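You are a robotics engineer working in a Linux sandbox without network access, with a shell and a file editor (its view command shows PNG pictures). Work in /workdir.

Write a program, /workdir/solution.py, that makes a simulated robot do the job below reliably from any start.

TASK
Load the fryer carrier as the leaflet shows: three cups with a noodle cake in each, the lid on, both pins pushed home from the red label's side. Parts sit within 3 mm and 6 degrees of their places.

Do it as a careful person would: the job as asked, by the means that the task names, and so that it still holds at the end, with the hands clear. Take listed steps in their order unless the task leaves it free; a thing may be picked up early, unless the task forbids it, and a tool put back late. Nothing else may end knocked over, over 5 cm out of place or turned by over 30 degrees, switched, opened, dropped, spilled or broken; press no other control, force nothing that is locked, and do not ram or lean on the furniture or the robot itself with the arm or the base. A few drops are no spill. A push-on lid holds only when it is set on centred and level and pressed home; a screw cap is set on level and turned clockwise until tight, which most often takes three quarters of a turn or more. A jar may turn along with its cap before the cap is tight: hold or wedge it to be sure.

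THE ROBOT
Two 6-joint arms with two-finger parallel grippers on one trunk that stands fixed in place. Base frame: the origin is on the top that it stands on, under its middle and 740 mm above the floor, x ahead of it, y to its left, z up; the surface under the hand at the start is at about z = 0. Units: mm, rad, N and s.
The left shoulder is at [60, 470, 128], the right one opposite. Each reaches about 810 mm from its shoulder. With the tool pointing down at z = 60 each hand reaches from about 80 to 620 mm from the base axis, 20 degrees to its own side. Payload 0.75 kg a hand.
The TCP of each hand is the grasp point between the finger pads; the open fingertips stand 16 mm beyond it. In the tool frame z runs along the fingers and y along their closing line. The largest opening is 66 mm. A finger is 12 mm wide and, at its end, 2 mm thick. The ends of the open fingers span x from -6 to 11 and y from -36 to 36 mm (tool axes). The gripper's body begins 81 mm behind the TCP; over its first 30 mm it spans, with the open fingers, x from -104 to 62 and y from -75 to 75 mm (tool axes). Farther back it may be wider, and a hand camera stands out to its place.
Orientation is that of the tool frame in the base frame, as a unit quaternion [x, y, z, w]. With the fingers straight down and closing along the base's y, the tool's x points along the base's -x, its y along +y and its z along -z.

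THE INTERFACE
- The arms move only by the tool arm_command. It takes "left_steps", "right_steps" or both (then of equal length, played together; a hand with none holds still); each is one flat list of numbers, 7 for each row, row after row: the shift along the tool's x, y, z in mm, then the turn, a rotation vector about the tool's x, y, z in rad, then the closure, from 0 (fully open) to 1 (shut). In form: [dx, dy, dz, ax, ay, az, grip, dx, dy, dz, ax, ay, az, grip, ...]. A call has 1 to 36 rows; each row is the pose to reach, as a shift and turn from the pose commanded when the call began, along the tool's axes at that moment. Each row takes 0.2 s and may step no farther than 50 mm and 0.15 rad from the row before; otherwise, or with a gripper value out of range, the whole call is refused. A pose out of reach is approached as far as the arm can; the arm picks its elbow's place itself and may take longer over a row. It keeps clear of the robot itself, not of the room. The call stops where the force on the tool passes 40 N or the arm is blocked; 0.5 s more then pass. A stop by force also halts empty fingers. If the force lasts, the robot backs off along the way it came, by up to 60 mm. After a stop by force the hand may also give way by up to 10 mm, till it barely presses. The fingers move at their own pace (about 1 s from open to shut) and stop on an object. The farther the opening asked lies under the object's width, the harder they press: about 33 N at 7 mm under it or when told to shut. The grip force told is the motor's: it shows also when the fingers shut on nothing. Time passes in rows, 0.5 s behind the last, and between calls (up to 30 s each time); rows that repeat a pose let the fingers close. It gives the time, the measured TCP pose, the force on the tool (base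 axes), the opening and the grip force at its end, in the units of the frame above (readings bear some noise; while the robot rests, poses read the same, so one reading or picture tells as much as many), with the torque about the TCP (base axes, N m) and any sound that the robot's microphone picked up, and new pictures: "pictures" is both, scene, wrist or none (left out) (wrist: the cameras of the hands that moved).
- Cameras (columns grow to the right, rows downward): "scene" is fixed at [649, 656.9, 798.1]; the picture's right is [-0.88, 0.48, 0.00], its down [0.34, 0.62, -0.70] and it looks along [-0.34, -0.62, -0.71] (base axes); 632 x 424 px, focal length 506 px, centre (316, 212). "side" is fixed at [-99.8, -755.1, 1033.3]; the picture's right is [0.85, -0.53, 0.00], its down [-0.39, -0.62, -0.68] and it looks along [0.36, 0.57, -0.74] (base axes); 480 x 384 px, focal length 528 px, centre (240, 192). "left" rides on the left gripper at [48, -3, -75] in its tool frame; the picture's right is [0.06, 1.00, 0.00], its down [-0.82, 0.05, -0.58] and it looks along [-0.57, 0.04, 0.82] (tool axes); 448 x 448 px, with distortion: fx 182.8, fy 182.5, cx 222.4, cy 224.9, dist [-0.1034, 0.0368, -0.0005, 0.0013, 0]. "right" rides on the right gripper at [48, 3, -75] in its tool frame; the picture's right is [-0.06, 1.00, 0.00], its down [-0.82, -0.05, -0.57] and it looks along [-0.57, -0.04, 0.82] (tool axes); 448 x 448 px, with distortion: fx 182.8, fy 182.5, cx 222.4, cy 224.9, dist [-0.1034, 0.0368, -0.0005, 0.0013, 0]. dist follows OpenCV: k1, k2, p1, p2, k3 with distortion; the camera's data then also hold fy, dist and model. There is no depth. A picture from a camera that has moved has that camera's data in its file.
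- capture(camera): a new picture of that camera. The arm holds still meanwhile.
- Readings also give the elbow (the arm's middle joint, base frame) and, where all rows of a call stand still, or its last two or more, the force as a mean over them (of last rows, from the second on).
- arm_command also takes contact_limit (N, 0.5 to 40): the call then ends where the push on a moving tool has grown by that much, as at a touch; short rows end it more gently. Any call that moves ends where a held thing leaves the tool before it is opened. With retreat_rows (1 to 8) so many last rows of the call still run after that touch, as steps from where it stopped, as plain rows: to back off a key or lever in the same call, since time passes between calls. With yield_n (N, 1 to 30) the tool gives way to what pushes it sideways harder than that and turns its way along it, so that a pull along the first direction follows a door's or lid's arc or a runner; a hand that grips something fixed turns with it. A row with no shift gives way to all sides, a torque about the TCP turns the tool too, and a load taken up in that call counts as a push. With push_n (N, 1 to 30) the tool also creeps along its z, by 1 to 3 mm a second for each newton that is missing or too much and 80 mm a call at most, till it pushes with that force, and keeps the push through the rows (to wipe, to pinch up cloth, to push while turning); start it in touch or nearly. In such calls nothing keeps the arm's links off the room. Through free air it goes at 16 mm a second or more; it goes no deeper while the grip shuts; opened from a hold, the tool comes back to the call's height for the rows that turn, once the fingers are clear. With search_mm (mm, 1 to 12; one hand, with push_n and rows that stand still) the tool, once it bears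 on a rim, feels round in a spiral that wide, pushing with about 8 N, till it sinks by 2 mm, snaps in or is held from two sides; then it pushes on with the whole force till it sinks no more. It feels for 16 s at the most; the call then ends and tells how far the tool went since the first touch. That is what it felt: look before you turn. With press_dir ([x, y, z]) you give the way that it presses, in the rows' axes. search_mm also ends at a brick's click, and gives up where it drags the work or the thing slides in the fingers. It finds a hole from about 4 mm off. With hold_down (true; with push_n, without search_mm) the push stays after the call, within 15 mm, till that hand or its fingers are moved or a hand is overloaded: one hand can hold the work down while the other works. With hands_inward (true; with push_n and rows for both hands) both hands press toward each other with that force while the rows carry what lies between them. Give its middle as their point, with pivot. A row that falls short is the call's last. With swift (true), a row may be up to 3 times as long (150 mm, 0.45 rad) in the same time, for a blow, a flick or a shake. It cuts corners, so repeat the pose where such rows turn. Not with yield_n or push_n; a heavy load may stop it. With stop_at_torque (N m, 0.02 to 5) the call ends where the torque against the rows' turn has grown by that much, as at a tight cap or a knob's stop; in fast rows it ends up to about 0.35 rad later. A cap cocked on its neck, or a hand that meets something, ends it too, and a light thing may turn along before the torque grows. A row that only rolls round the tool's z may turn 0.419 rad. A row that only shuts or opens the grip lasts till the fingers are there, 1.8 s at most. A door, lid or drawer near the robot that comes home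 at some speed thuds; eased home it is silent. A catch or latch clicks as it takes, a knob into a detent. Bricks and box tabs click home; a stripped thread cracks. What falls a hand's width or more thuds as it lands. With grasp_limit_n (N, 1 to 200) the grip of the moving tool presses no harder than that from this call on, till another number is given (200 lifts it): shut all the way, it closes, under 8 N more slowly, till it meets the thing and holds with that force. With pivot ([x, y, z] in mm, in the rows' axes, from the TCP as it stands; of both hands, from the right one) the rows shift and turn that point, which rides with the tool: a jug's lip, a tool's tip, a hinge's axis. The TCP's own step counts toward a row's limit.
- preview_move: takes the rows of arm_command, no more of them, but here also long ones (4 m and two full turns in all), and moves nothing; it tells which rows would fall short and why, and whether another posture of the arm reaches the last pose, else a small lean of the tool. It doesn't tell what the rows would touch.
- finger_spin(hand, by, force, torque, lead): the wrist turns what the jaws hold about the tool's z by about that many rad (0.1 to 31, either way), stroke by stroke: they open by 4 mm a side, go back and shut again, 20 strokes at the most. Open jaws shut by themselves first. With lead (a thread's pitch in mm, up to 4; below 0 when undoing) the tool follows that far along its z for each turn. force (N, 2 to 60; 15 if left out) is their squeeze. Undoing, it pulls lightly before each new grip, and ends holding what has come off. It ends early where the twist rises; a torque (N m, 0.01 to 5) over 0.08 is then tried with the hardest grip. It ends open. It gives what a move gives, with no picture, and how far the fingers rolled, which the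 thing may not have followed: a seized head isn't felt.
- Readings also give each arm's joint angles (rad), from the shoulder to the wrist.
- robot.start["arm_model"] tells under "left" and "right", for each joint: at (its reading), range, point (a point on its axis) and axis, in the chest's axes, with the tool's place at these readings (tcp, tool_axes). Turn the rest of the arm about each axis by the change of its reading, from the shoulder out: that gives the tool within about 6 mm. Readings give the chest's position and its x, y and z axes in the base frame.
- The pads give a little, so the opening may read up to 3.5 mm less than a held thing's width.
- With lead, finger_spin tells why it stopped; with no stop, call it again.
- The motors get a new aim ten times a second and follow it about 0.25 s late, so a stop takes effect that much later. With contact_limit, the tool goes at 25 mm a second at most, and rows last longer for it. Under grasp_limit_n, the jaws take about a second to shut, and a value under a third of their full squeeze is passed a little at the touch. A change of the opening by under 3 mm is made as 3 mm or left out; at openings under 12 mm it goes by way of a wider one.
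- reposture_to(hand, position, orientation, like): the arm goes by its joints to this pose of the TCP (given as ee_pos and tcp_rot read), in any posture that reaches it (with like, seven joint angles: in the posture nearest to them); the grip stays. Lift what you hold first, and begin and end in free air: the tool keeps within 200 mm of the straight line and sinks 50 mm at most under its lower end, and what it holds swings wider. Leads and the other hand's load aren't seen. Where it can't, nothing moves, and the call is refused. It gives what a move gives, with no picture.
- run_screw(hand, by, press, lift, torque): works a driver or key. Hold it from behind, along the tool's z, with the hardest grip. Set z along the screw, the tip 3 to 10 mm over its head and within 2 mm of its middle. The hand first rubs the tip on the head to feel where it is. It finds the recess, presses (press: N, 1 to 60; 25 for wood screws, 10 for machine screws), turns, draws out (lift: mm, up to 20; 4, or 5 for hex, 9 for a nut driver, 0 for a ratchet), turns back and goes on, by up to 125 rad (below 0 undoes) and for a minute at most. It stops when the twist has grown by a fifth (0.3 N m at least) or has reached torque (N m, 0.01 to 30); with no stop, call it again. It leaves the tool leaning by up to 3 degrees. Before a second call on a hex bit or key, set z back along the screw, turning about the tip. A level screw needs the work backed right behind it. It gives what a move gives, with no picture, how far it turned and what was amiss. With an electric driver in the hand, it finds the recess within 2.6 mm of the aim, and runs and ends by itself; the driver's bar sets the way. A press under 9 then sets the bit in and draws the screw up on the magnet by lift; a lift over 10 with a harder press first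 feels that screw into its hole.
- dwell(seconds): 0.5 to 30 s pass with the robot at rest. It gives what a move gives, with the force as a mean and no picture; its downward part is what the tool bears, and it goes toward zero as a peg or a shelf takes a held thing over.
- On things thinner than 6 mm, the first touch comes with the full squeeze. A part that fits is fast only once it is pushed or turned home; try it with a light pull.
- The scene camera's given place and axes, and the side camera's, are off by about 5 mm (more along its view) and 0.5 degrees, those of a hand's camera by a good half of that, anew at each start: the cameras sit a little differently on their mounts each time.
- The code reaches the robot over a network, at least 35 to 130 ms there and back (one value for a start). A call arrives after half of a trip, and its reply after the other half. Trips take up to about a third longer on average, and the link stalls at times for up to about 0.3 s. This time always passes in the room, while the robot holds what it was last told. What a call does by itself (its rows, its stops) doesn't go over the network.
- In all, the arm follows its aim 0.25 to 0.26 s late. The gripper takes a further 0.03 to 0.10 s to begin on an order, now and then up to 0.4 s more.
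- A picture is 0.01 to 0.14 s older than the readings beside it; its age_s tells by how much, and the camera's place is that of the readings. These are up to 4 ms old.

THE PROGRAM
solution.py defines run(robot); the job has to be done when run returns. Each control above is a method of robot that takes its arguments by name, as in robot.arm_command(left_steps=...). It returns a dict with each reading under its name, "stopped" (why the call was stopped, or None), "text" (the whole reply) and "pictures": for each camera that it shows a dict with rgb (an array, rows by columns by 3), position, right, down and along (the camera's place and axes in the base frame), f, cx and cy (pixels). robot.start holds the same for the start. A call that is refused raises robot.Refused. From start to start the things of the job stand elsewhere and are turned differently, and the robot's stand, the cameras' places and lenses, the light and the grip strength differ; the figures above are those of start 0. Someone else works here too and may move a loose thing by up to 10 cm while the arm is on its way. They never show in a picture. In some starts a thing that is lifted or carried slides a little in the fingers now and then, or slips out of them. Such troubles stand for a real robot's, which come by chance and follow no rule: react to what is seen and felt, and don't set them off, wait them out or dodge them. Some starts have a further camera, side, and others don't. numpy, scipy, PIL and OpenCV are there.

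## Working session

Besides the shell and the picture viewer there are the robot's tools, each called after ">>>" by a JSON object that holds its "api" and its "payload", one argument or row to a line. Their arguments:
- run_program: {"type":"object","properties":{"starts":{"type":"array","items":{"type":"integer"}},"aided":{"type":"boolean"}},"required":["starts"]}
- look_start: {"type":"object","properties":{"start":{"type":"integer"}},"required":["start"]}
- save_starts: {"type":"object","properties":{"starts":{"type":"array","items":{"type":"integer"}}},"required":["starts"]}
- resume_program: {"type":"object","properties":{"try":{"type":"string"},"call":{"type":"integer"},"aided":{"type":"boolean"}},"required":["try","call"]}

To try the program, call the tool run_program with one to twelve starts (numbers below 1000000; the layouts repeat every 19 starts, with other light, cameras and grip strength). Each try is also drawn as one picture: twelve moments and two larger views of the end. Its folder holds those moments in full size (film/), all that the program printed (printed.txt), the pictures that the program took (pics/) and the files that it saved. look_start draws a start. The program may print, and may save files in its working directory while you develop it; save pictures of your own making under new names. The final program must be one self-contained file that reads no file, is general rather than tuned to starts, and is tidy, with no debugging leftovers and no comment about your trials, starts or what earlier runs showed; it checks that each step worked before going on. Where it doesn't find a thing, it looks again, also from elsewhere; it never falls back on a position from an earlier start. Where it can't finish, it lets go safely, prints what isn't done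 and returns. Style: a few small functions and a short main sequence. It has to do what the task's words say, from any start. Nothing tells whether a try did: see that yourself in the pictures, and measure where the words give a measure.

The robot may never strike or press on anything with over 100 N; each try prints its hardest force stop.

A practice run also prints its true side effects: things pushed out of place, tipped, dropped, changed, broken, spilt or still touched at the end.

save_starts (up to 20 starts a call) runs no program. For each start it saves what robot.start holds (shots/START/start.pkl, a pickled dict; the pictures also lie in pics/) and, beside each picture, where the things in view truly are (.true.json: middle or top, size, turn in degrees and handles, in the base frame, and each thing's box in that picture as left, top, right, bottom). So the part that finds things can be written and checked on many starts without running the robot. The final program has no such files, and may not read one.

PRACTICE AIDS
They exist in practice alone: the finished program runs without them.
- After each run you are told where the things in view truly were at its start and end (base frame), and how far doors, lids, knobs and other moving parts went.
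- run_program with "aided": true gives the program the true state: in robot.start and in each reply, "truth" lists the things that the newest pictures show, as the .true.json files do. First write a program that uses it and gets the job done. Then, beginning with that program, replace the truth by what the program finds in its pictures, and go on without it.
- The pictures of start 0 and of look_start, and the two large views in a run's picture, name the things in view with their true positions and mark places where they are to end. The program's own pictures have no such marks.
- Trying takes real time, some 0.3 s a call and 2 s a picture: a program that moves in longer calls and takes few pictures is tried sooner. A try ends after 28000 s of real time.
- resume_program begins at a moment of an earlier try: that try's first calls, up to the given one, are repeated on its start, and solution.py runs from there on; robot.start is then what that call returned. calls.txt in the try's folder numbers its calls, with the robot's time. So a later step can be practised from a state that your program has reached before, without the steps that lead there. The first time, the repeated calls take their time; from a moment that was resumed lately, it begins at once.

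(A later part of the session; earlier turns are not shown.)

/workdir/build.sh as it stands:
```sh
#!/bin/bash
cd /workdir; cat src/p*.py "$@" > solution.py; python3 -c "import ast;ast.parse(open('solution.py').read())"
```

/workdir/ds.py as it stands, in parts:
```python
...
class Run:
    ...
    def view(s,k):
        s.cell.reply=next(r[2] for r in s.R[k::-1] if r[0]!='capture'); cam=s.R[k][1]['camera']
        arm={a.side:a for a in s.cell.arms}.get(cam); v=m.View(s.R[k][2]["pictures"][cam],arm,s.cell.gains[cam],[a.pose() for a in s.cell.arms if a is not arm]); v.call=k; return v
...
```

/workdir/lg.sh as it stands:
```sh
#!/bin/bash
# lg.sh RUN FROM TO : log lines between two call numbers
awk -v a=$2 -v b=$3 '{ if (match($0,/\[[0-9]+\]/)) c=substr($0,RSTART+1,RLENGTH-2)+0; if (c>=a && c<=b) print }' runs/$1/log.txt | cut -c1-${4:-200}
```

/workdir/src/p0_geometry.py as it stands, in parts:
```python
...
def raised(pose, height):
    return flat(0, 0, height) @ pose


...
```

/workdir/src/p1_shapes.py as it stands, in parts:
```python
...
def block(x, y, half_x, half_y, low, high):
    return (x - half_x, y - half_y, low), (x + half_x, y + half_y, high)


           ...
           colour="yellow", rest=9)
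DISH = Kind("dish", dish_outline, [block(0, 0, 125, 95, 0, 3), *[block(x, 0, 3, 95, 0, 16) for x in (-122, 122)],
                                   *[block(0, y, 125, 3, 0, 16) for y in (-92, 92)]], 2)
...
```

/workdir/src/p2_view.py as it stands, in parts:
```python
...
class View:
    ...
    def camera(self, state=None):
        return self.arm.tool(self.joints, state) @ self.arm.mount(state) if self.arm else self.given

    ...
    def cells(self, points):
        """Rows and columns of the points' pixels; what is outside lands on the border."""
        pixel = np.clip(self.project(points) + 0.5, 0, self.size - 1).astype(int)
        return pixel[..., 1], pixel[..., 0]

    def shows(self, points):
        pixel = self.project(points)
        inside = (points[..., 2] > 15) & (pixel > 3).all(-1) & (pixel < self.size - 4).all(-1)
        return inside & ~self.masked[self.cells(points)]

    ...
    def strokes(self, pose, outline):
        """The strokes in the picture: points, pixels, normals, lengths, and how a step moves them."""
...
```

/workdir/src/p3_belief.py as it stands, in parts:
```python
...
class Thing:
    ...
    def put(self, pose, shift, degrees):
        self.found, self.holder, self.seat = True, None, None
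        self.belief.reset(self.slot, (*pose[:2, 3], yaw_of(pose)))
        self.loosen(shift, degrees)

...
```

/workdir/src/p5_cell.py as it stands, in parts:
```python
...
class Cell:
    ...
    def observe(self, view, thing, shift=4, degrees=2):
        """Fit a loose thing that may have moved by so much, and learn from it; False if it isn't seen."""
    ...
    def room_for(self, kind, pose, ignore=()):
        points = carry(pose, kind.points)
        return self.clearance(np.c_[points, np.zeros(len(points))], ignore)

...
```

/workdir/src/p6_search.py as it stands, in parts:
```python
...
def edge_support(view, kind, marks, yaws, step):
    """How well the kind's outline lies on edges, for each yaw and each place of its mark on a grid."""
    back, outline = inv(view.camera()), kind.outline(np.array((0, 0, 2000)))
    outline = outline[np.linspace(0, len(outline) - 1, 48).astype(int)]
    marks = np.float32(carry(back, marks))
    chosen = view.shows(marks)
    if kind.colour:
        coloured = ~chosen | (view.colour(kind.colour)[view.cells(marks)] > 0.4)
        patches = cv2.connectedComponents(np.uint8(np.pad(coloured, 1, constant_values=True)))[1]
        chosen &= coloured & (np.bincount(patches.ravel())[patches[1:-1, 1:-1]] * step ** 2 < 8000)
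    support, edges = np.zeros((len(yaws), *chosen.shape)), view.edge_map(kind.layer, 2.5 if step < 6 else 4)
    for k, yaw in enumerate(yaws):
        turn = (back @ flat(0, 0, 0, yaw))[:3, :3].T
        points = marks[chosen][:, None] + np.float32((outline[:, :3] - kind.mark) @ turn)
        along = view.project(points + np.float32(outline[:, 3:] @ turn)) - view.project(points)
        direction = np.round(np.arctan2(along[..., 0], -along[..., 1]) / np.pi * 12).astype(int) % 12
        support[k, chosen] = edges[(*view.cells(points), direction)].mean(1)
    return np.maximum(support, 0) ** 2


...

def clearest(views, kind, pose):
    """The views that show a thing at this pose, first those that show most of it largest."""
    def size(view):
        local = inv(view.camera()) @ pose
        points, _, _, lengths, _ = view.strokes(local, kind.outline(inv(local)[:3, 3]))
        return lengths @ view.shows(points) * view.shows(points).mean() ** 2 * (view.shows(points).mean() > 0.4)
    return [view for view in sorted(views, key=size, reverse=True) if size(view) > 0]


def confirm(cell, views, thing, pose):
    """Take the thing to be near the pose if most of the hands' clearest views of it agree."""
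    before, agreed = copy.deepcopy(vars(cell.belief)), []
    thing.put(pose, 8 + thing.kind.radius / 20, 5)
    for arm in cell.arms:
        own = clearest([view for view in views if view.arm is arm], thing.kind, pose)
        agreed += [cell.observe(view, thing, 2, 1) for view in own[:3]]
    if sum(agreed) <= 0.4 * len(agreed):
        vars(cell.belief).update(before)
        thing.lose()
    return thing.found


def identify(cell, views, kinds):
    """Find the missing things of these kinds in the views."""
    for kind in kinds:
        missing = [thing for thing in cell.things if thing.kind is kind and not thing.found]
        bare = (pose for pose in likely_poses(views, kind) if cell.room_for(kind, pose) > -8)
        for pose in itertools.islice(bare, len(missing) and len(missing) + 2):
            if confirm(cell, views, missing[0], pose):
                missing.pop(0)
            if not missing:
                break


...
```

```bash
cd /workdir && python3 - <<'EOF'
s=open('src/p6_search.py').read()
s=s.replace("[view.cells(marks)] > 0.4)","[view.cells(marks)] > 0.6)")
a=s.index('def clearest'); b=s.index('def confirm')
s=s[:a]+'''def shown_length(view, kind, pose):
    """How many pixels of a thing's outline a view shows; much less where it cuts the outline off."""
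    local = inv(view.camera()) @ pose
    points, _, _, lengths, _ = view.strokes(local, kind.outline(inv(local)[:3, 3]))
    shown = view.shows(points)
    return lengths @ shown * shown.mean() ** 2


'''+s[b:]
s=s.replace('''    before, agreed = copy.deepcopy(vars(cell.belief)), []
    thing.put(pose, 8 + thing.kind.radius / 20, 5)
    for arm in cell.arms:
        own = clearest([view for view in views if view.arm is arm], thing.kind, pose)
        agreed += [cell.observe(view, thing, 2, 1) for view in own[:3]]
''','''    before, agreed = copy.deepcopy(vars(cell.belief)), []
    thing.put(pose, 8 + thing.kind.radius / 20, 5)
    lengths = {view: shown_length(view, thing.kind, pose) for view in views if view.arm}
    least = max(40, 0.3 * max(lengths.values()))
    for arm in cell.arms:
        clear = sorted((view for view in lengths if view.arm is arm and lengths[view] > least), key=lengths.get)
        agreed += [cell.observe(view, thing, 2, 1) for view in clear[:-4:-1]]
''')
s=s.replace("if cell.room_for(kind, pose) > -8)","if cell.room_for(kind, raised(pose, -6)) > -8)")
open('src/p6_search.py','w').write(s)
s=open('src/p1_shapes.py').read()
s=s.replace("[block(0, 0, 125, 95, 0, 3),","[block(0, 0, 125, 95, -30, 3),")
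open('src/p1_shapes.py','w').write(s)
EOF
./build.sh dev.py; (python3 id4.py '013_start4*' > /tmp/o1 2>&1 &  python3 id4.py '013_start5*' > /tmp/o2 2>&1; wait); cat /tmp/o1 /tmp/o2
```

```text
013_start40 24s car 7/0 lea 7/1 lid 9/0 dis 6/0 cak 4/0 cak 3/0 cak 3/0 cup 7/0 cup 9/0 cup 8/0 pin 6/0 pin 4/0 []
013_start42 24s car 3/0 lea 3/0 lid 3/0 dis 2/0 cak 2/0 cak 2/0 cak 2/0 cup 3/0 cup 3/0 cup 2/0 pin 3/0 pin 2/1 []
013_start44 23s car 6/0 lea 12/0 lid 6/0 dis 9/1 cak 8/0 cak 7/0 cak 8/0 cup 4/0 cup 3/0 cup 3/0 pin 6/0 pin 4/1 []
013_start47 25s car 5/0 lea 4/0 lid 8/0 dis 1/1 cak 2/0 cak 1/0 cak 2/0 cup 6/0 cup 6/0 cup 6/0 pin 4/1 pin 7/0 []
013_start48 24s car 3/0 lea 7/1 lid 4/1 dis 5/0 cak 6/0 cak 4/0 cak 5/0 cup 5/0 cup 6/0 cup 3/0 pin 2/1 pin 3/1 []
013_start50 25s car 2/0 lea 7/0 lid 6/0 dis 3/1 cak 4/0 cak 2/0 cak 1/0 cup 1/0 cup 4/0 cup 3/0 pin 1/2 pin 2/1 ['cake@276,-300']
013_start51 21s car 5/1 lea 8/0 lid 0/1 dis 7/1 cak 9/0 cak 9/0 cak 9/0 cup 3/0 cup 6/0 cup 8/0 pin 4/0 pin 7/0 []
013_start52 24s car 5/0 lea 3/0 lid 7/0 dis 2/0 cak 3/0 cak 3/0 cak 3/0 cup 5/0 cup 6/0 cup 5/0 pin 4/1 pin 4/1 []
013_start53 23s car 2/0 lea 1/0 lid 1/0 dis 0/0 cak 0/0 cak 2/0 cak 0/0 cup 2/0 cup 1/0 cup 0/0 pin 2/0 pin 3/0 []
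013_start54 22s car 2/0 lea 3/0 lid 5/0 dis 3/0 cak 3/0 cak 3/0 cak 3/0 cup 0/0 cup 1/0 CUP-MISSING pin 1/1 PIN-MISSING ['cup@-92,128', 'cup@152,196', 'cup@-68,136', 'pin@184,-552', 'pin@156,-556', 'pin@212,-552']
013_start55 24s car 5/0 lea 8/0 lid 4/0 dis 7/0 cak 7/0 cak 8/0 cak 6/0 cup 4/0 cup 4/0 cup 4/0 pin 3/1 pin 3/0 []
013_start56 23s car 11/0 lea 11/0 lid 11/0 dis 11/0 cak 11/0 cak 9/0 cak 12/0 cup 11/0 cup 10/0 cup 9/0 pin 12/0 pin 11/0 ['cake@208,-280']
```

```bash
cd /workdir && for r in 20 21 22 24 25 26 27 30; do echo "== $r"; grep -E "Setback|Done: pin|Not done" runs/011_start$r/log.txt | cut -c1-110 | tr '\n' ';'; echo; done; grep -n "PICK.*pin" runs/011_start27/log.txt runs/011_start30/log.txt runs/011_start22/log.txt| cut -c1-150
```

```text
== 20
Setback: the cup doesn't go in;Setback: no cup can be brought to its place;Done: pin 1;Done: pin 2;
== 21
Setback: the cup needs another grasp;Setback: the hand doesn't get down to the cup;Setback: the hand doesn't get down to the cup;Setback: the hand doesn't get down to the cup;Setback: the hand doesn't get down to the cup;Setback: the hand doesn't get down to the cup;Setback: the hand doesn't get down to the cup;Setback: the hand doesn't get down to the cup;Setback: the hand doesn't get down to the cup;Not done: cup 3, cake 1, cake 2, cake 3, lid, pin 1, pin 2;
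== 22
Setback: the carrier is not seen well;Setback: the pin doesn't go in;Done: pin 1;Done: pin 2;
== 24
Done: pin 1;Done: pin 2;
== 25
Setback: the cup is not where it was;Setback: a pin is out of reach;Setback: a pin is out of reach;Setback: a pin is out of reach;Setback: a pin is out of reach;Setback: a pin is out of reach;Setback: a pin is out of reach;Not done: pin 1, pin 2;
== 26
Setback: the cup is not where it was;Setback: the cup doesn't sit in its place;Setback: the left arm stopped in row 2 (left hand): the force on the tool passed its limit at 40 N (the readin;Setback: no cup can be brought to its place;Setback: the left arm stopped in row 2 (left hand): the force on the tool passed its limit at 45 N (the readin;Setback: no cup can be brought to its place;Setback: the cup has slipped;Not done: cup 2, cup 3, cake 1, cake 2, cake 3, lid, pin 1, pin 2;    raise Setback(f"the {thing.kind.name} has slipped");<run_path>.Setback: the cup has slipped;    raise Setback(f"the {thing.kind.name} has slipped");<run_path>.Setback: the cup has slipped;
== 27
Setback: the cup doesn't go in;Setback: no cup can be brought to its place;Setback: the cake is not where it was;Setback: the cake is not where it was;Setback: the cake doesn't sit in its place;Not done: cake 3, lid, pin 1, pin 2;
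== 30
Setback: the carrier is not seen well;Done: pin 1;Done: pin 2;
runs/011_start30/log.txt:149:PICK [282] pin right cost 9.5 [154.    7.   20.6] pitch 0.05 [ 1.4  0.6  1.5 -0.1  1.1  0.4]
runs/011_start30/log.txt:188:PICK [349] pin left cost 8.8 [ 33.  194.7  20.6] pitch 0.05 [ 1.7 -0.   2.4  0.   0.7  0.8]
runs/011_start22/log.txt:149:PICK [272] pin right cost 9.0 [236.7 -93.1  20.6] pitch 0.05 [1.1 0.3 1.8 0.  0.9 0.1]
runs/011_start22/log.txt:175:PICK [326] pin right cost 22.5 [ 245.4 -154.1   19.4] pitch 0.78 [ 1.2  0.1  2.5 -2.2  0.4  2.6]
runs/011_start22/log.txt:220:PICK [400] pin left cost 0.8 [151.2 238.   20.6] pitch 0.05 [ 1.2 -0.1  2.4  0.   0.8 -0.1]
runs/011_start22/log.txt:230:PICK [422] pin left cost 9.0 [161.1   0.2  20.6] pitch 0.05 [ 1.4  0.6  1.5 -0.   1.1  1.4]
```

```bash
cd /workdir && sed -n 149,176p runs/011_start22/log.txt | cut -c1-170; echo; sed -n 149,186p runs/011_start30/log.txt | cut -c1-170; ./lg.sh 011_start30 20 50 150; ./lg.sh 011_start22 20 50 150
```

```text
PICK [272] pin right cost 9.0 [236.7 -93.1  20.6] pitch 0.05 [1.1 0.3 1.8 0.  0.9 0.1]
  fit 82 [277] obse pin 0.74 len 167 moved [ 1.4 -0.5  0.1] [ 0.  -0.  -1.2] at [237.2 -95.3   9.1]
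  fit 83 [279] obse pin 0.77 len 247 moved [-0.7  0.1  0.9] [ 0.1 -0.1  0.4] at [236.3 -95.2   9.9]
  settle True 1 [-0.6 -0.6 -1.3] [-0.3  0.2 -0.3]
  lower [282] True 2 [ 1.  -0.7 -1.4] [ 0.  -0.1  0.3] [1.9, 2.3, 4.1]
  settle True 0 [ 1.  -0.7 -1.4] [ 0.  -0.1  0.3]
  fingers [283] right 0 17.4 33.0
  fit 84 [285] meas pin 0.75 len 214 moved [0.1 0.2 1.3] [ 1.3 -0.6  0.2] at [237.5 -95.7  50.3]
  fit 85 [289] obse carrier 0.68 len 734 moved [-1.  -1.3 -1.5] [-0.   0.2 -0.3] at [351.8 -40.9  -1.5]
  fingers [290] left 0 0.0 16.9
  settle True 1 [ 0.5 -0.1 -1.2] [0.  0.1 0. ]
  lower [297] False 5 [-0.7 -0.7  3.5] [-0.5  0.  -0.1] [-2.6, 2.1, 10.6]
  fit 86 [300] meas pin 0.71 len 213 moved [ 0.1  0.  -0.2] [ 0.  -0.3 -0.1] at [ 279.5 -149.1  151.9]
  fit 87 [300] obse carrier 0.69 len 412 moved [-1.7  0.9  0.3] [ 0.1 -0.1  0.5] at [351.4 -39.2   0.3]
  fit 88 [303] meas pin 0.72 len 214 moved [-0.2  0.1  0.3] [-0.   0.1 -0. ] at [ 282.1 -147.1   63.6]
  fit 89 [303] obse carrier 0.72 len 348 moved [ 0.7  0.2 -0.1] [0.1 0.  0.1] at [352.2 -39.2  -0.1]
  settle True 1 [ 1.2  0.  -0.4] [ 0.  -0.2 -0.2]
  fit 90 [306] meas pin 0.72 len 212 moved [-0.2  0.1  0.5] [0.1 0.1 0.1] at [ 292.3 -149.2   63.5]
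  fit 91 [306] obse carrier 0.72 len 412 moved [-0.   0.2 -0.3] [-0.   0.1  0.1] at [351.8 -39.   -0.3]
  fit 92 [308] meas pin 0.70 len 213 moved [ 0.  -0.  -0.2] [-0.1 -0.3 -0. ] at [ 292.6 -148.5   65.8]
  fit 93 [308] obse carrier 0.72 len 411 moved [ 0.2 -0.2 -0.1] [-0.   0.1  0.1] at [352.1 -39.3  -0.1]
  fit 94 [310] meas pin 0.71 len 204 moved [ 0.  -0.  -0.1] [-0.2 -0.7 -0. ] at [ 297.3 -148.8   66.3]
  fit 95 [310] obse carrier 0.71 len 365 moved [ 3.1 -0.5  0.2] [-0.  0.  1.] at [355.1 -39.7   0.2]
Setback: the pin doesn't go in
  fit 96 [322] meas pin 0.73 len 216 moved [ 0.1  0.1 -0.2] [-0.2  0.1 -0.3] at [ 248.1 -150.    38.3]
  lower [324] True 2 [-0.9 -0.5  1.2] [0.2 0.  0. ] [0.5, 3.1, 13.8]
PICK [326] pin right cost 22.5 [ 245.4 -154.1   19.4] pitch 0.78 [ 1.2  0.1  2.5 -2.2  0.4  2.6]
  fit 97 [330] obse pin 0.77 len 223 moved [ 0.4 -0.3  1. ] [ 0.1 -0.1 -0.7] at [ 249.5 -150.7   10. ]

PICK [282] pin right cost 9.5 [154.    7.   20.6] pitch 0.05 [ 1.4  0.6  1.5 -0.1  1.1  0.4]
  fit 82 [286] obse pin 0.73 len 170 moved [-5.5  2.2  0. ] [ 0.   0.  -0.1] at [147.2   7.7   9. ]
  fit 83 [288] obse pin 0.77 len 253 moved [0.3 0.1 1.2] [ 0.1 -0.   0.6] at [148.4   7.6  10.2]
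  settle True 1 [-1.4 -0.1 -0.4] [-0.   0.   0.1]
  lower [291] True 2 [-0.3 -1.4 -1.8] [-0.   0.1 -0.1] [-0.6, 3.4, 4.1]
  settle True 2 [ 0.4 -0.4 -1.7] [-0.2 -0.   0.1]
  fingers [294] right 0 17.6 32.7
  fit 84 [296] meas pin 0.76 len 227 moved [-0.5 -0.6  0.6] [ 0.9 -0.4  0.3] at [147.4   6.8  49. ]
  fit 85 [300] obse carrier 0.71 len 624 moved [-0.7  0.4 -0.5] [ 0.1  0.1 -0. ] at [266.8   6.9  -0.5]
  fingers [301] left 0 0.0 23.5
  settle True 1 [ 0.4 -0.1 -2.4] [0.4 0.2 0.2]
  lower [305] True 2 [-1.1 -0.6  1.2] [-0.5  0.2  0.3] [0.4, 0.1, 8.5]
  fit 86 [308] meas pin 0.72 len 223 moved [-0. -0. -0.] [ 0.1  0.2 -0.5] at [181.2 -94.5 154.5]
  fit 87 [308] obse carrier 0.71 len 383 moved [-1.8 -0.4  0.4] [ 0.  -0.1 -0. ] at [265.7   6.1   0.4]
  fit 88 [311] meas pin 0.70 len 232 moved [-0.2  0.1  0.3] [-0.2 -1.1 -0. ] at [184.7 -95.   67. ]
  fit 89 [311] obse carrier 0.74 len 322 moved [1.1 0.4 0.2] [-0.  -0.   0.1] at [266.9   6.4   0.2]
  settle True 4 [ 0.7 -0.2 -0.6] [-0.1 -0.  -0.1]
  fit 90 [317] meas pin 0.71 len 232 moved [-0.2  0.1  0.3] [ 0.1 -0.9  0. ] at [195.3 -96.1  67.2]
  fit 91 [317] obse carrier 0.75 len 381 moved [ 0.1 -0.5 -0.4] [0. 0. 0.] at [266.4   5.8  -0.4]
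  fit 92 [319] meas pin 0.71 len 219 moved [ 0.1  0.  -0.3] [0.2 0.4 0. ] at [198.9 -96.5  69.7]
  fit 93 [319] obse carrier 0.72 len 407 moved [ 0.3 -0.3  0. ] [ 0.  0. -0.] at [266.8   5.8   0. ]
  fit 94 [321] meas pin 0.71 len 212 moved [ 0.3 -0.1 -0.4] [ 0.1  0.2 -0.4] at [203.4 -97.2  68.8]
  fit 95 [321] obse carrier 0.75 len 454 moved [ 0.  -0.1  0.1] [0.  0.  0.1] at [266.5   5.8   0.1]
  fit 96 [323] meas pin 0.69 len 196 moved [-0.2 -0.   0.2] [ 0.   0.6 -0.5] at [208.7 -97.9  68.6]
  fit 97 [323] obse carrier 0.74 len 512 moved [-0.   0.6  0.5] [ 0.1 -0.   0.1] at [266.5   6.4   0.5]
  fit 98 [325] meas pin 0.74 len 184 moved [-0.  -0.   0.1] [-0.  -0.4  0.1] at [214.7 -99.3  66.9]
  fit 99 [325] obse carrier 0.76 len 540 moved [-0.2 -0.2 -0.2] [ 0.  -0.   0.2] at [266.3   5.7  -0.2]
  fit 100 [327] meas pin 0.71 len 173 moved [-0.1  0.1  0.4] [ 0.2 -0.4  0. ] at [220.  -99.8  67.7]
  fit 101 [327] obse carrier 0.75 len 569 moved [-0.5  0.1  0.2] [0.  0.1 0. ] at [266.    6.    0.2]
  fit 102 [338] obse carrier 0.76 len 551 moved [-0.1  0.5 -0.2] [ 0.  -0.1 -0.1] at [266.3   6.5  -0.2]
  fit 103 [340] obse carrier 0.77 len 553 moved [-0.2 -0.3 -0.8] [-0.2  0.1 -0.2] at [266.3   5.9  -0.8]
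  settle True 1 [-0.3  0.2 -0.8] [-0.1  0.4  0.2]
  lower [343] True 2 [ 0.  -0.8 -3.6] [-0.2 -0.  -0.3] [1.8, 2.4, 4.8]
  settle True 1 [-0.2  0.3 -0.7] [0.1 0.1 0. ]
  fingers [345] right 0 40.0 33.0
  fit 104 [349] obse carrier 0.76 len 519 moved [-1.4  0.3  0.1] [ 0.  -0.1 -1.1] at [265.1   6.5   0.1]
  fit 105 [349] meas pin 0.71 len 244 moved [-0.3 -0.4  0.8] [-0.3 -0.9  0.2] at [ 225.7 -100.8   68.3]
Done: pin 1
  fit 3 [29] obse carrier 0.70 len 1402 moved [ -6.5 -28.1   3. ] [-5.4  0.5  4.7] at [276.9  52.6   3. ]
  fit 4 [31] obse carrier 0.22 len 2376 moved [-0.8 -2.6  0.6] [-0.6  1.3 -0.6] at [280.   81.4   0.6]
  fit 5 [34] obse carrier 0.21 len 1788 moved [-2.1  1.9 -0.4] [-0.   0.5 -0.1] at [278.7  86.   -0.4]
  fit 6 [36] obse carrier 0.20 len 1367 moved [0.9 0.9 0.4] [-0.1 -0.1 -0.1] at [281.8  85.    0.4]
  fit 7 [38] obse carrier 0.19 len 1377 moved [-0.9  1.   0.1] [0.1 0.1 0.1] at [280.   85.    0.1]
Setback: the carrier is not seen well
  fit 3 [27] obse carrier 0.67 len 1438 moved [-3.9  2.7 -0.5] [ 0.4  0.6 -2. ] at [350.6  21.3  -0.5]
  fit 4 [29] obse carrier 0.30 len 2282 moved [0.1 0.4 0.8] [-0.7  0.6 -0.8] at [354.9  19.    0.8]
  fit 5 [31] obse carrier 0.32 len 1805 moved [0.9 3.3 0.4] [ 0.5 -0.6 -0.5] at [355.7  21.9   0.4]
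  fit 6 [33] obse carrier 0.24 len 1454 moved [ 0.  -0.9  1.6] [ 0.2 -0.6 -0.4] at [354.8  17.7   1.6]
  fit 7 [35] obse carrier 0.24 len 1380 moved [-0.3  0.5  0.9] [ 0.  -0.2 -0.3] at [354.5  19.1   0.9]
Setback: the carrier is not seen well
```

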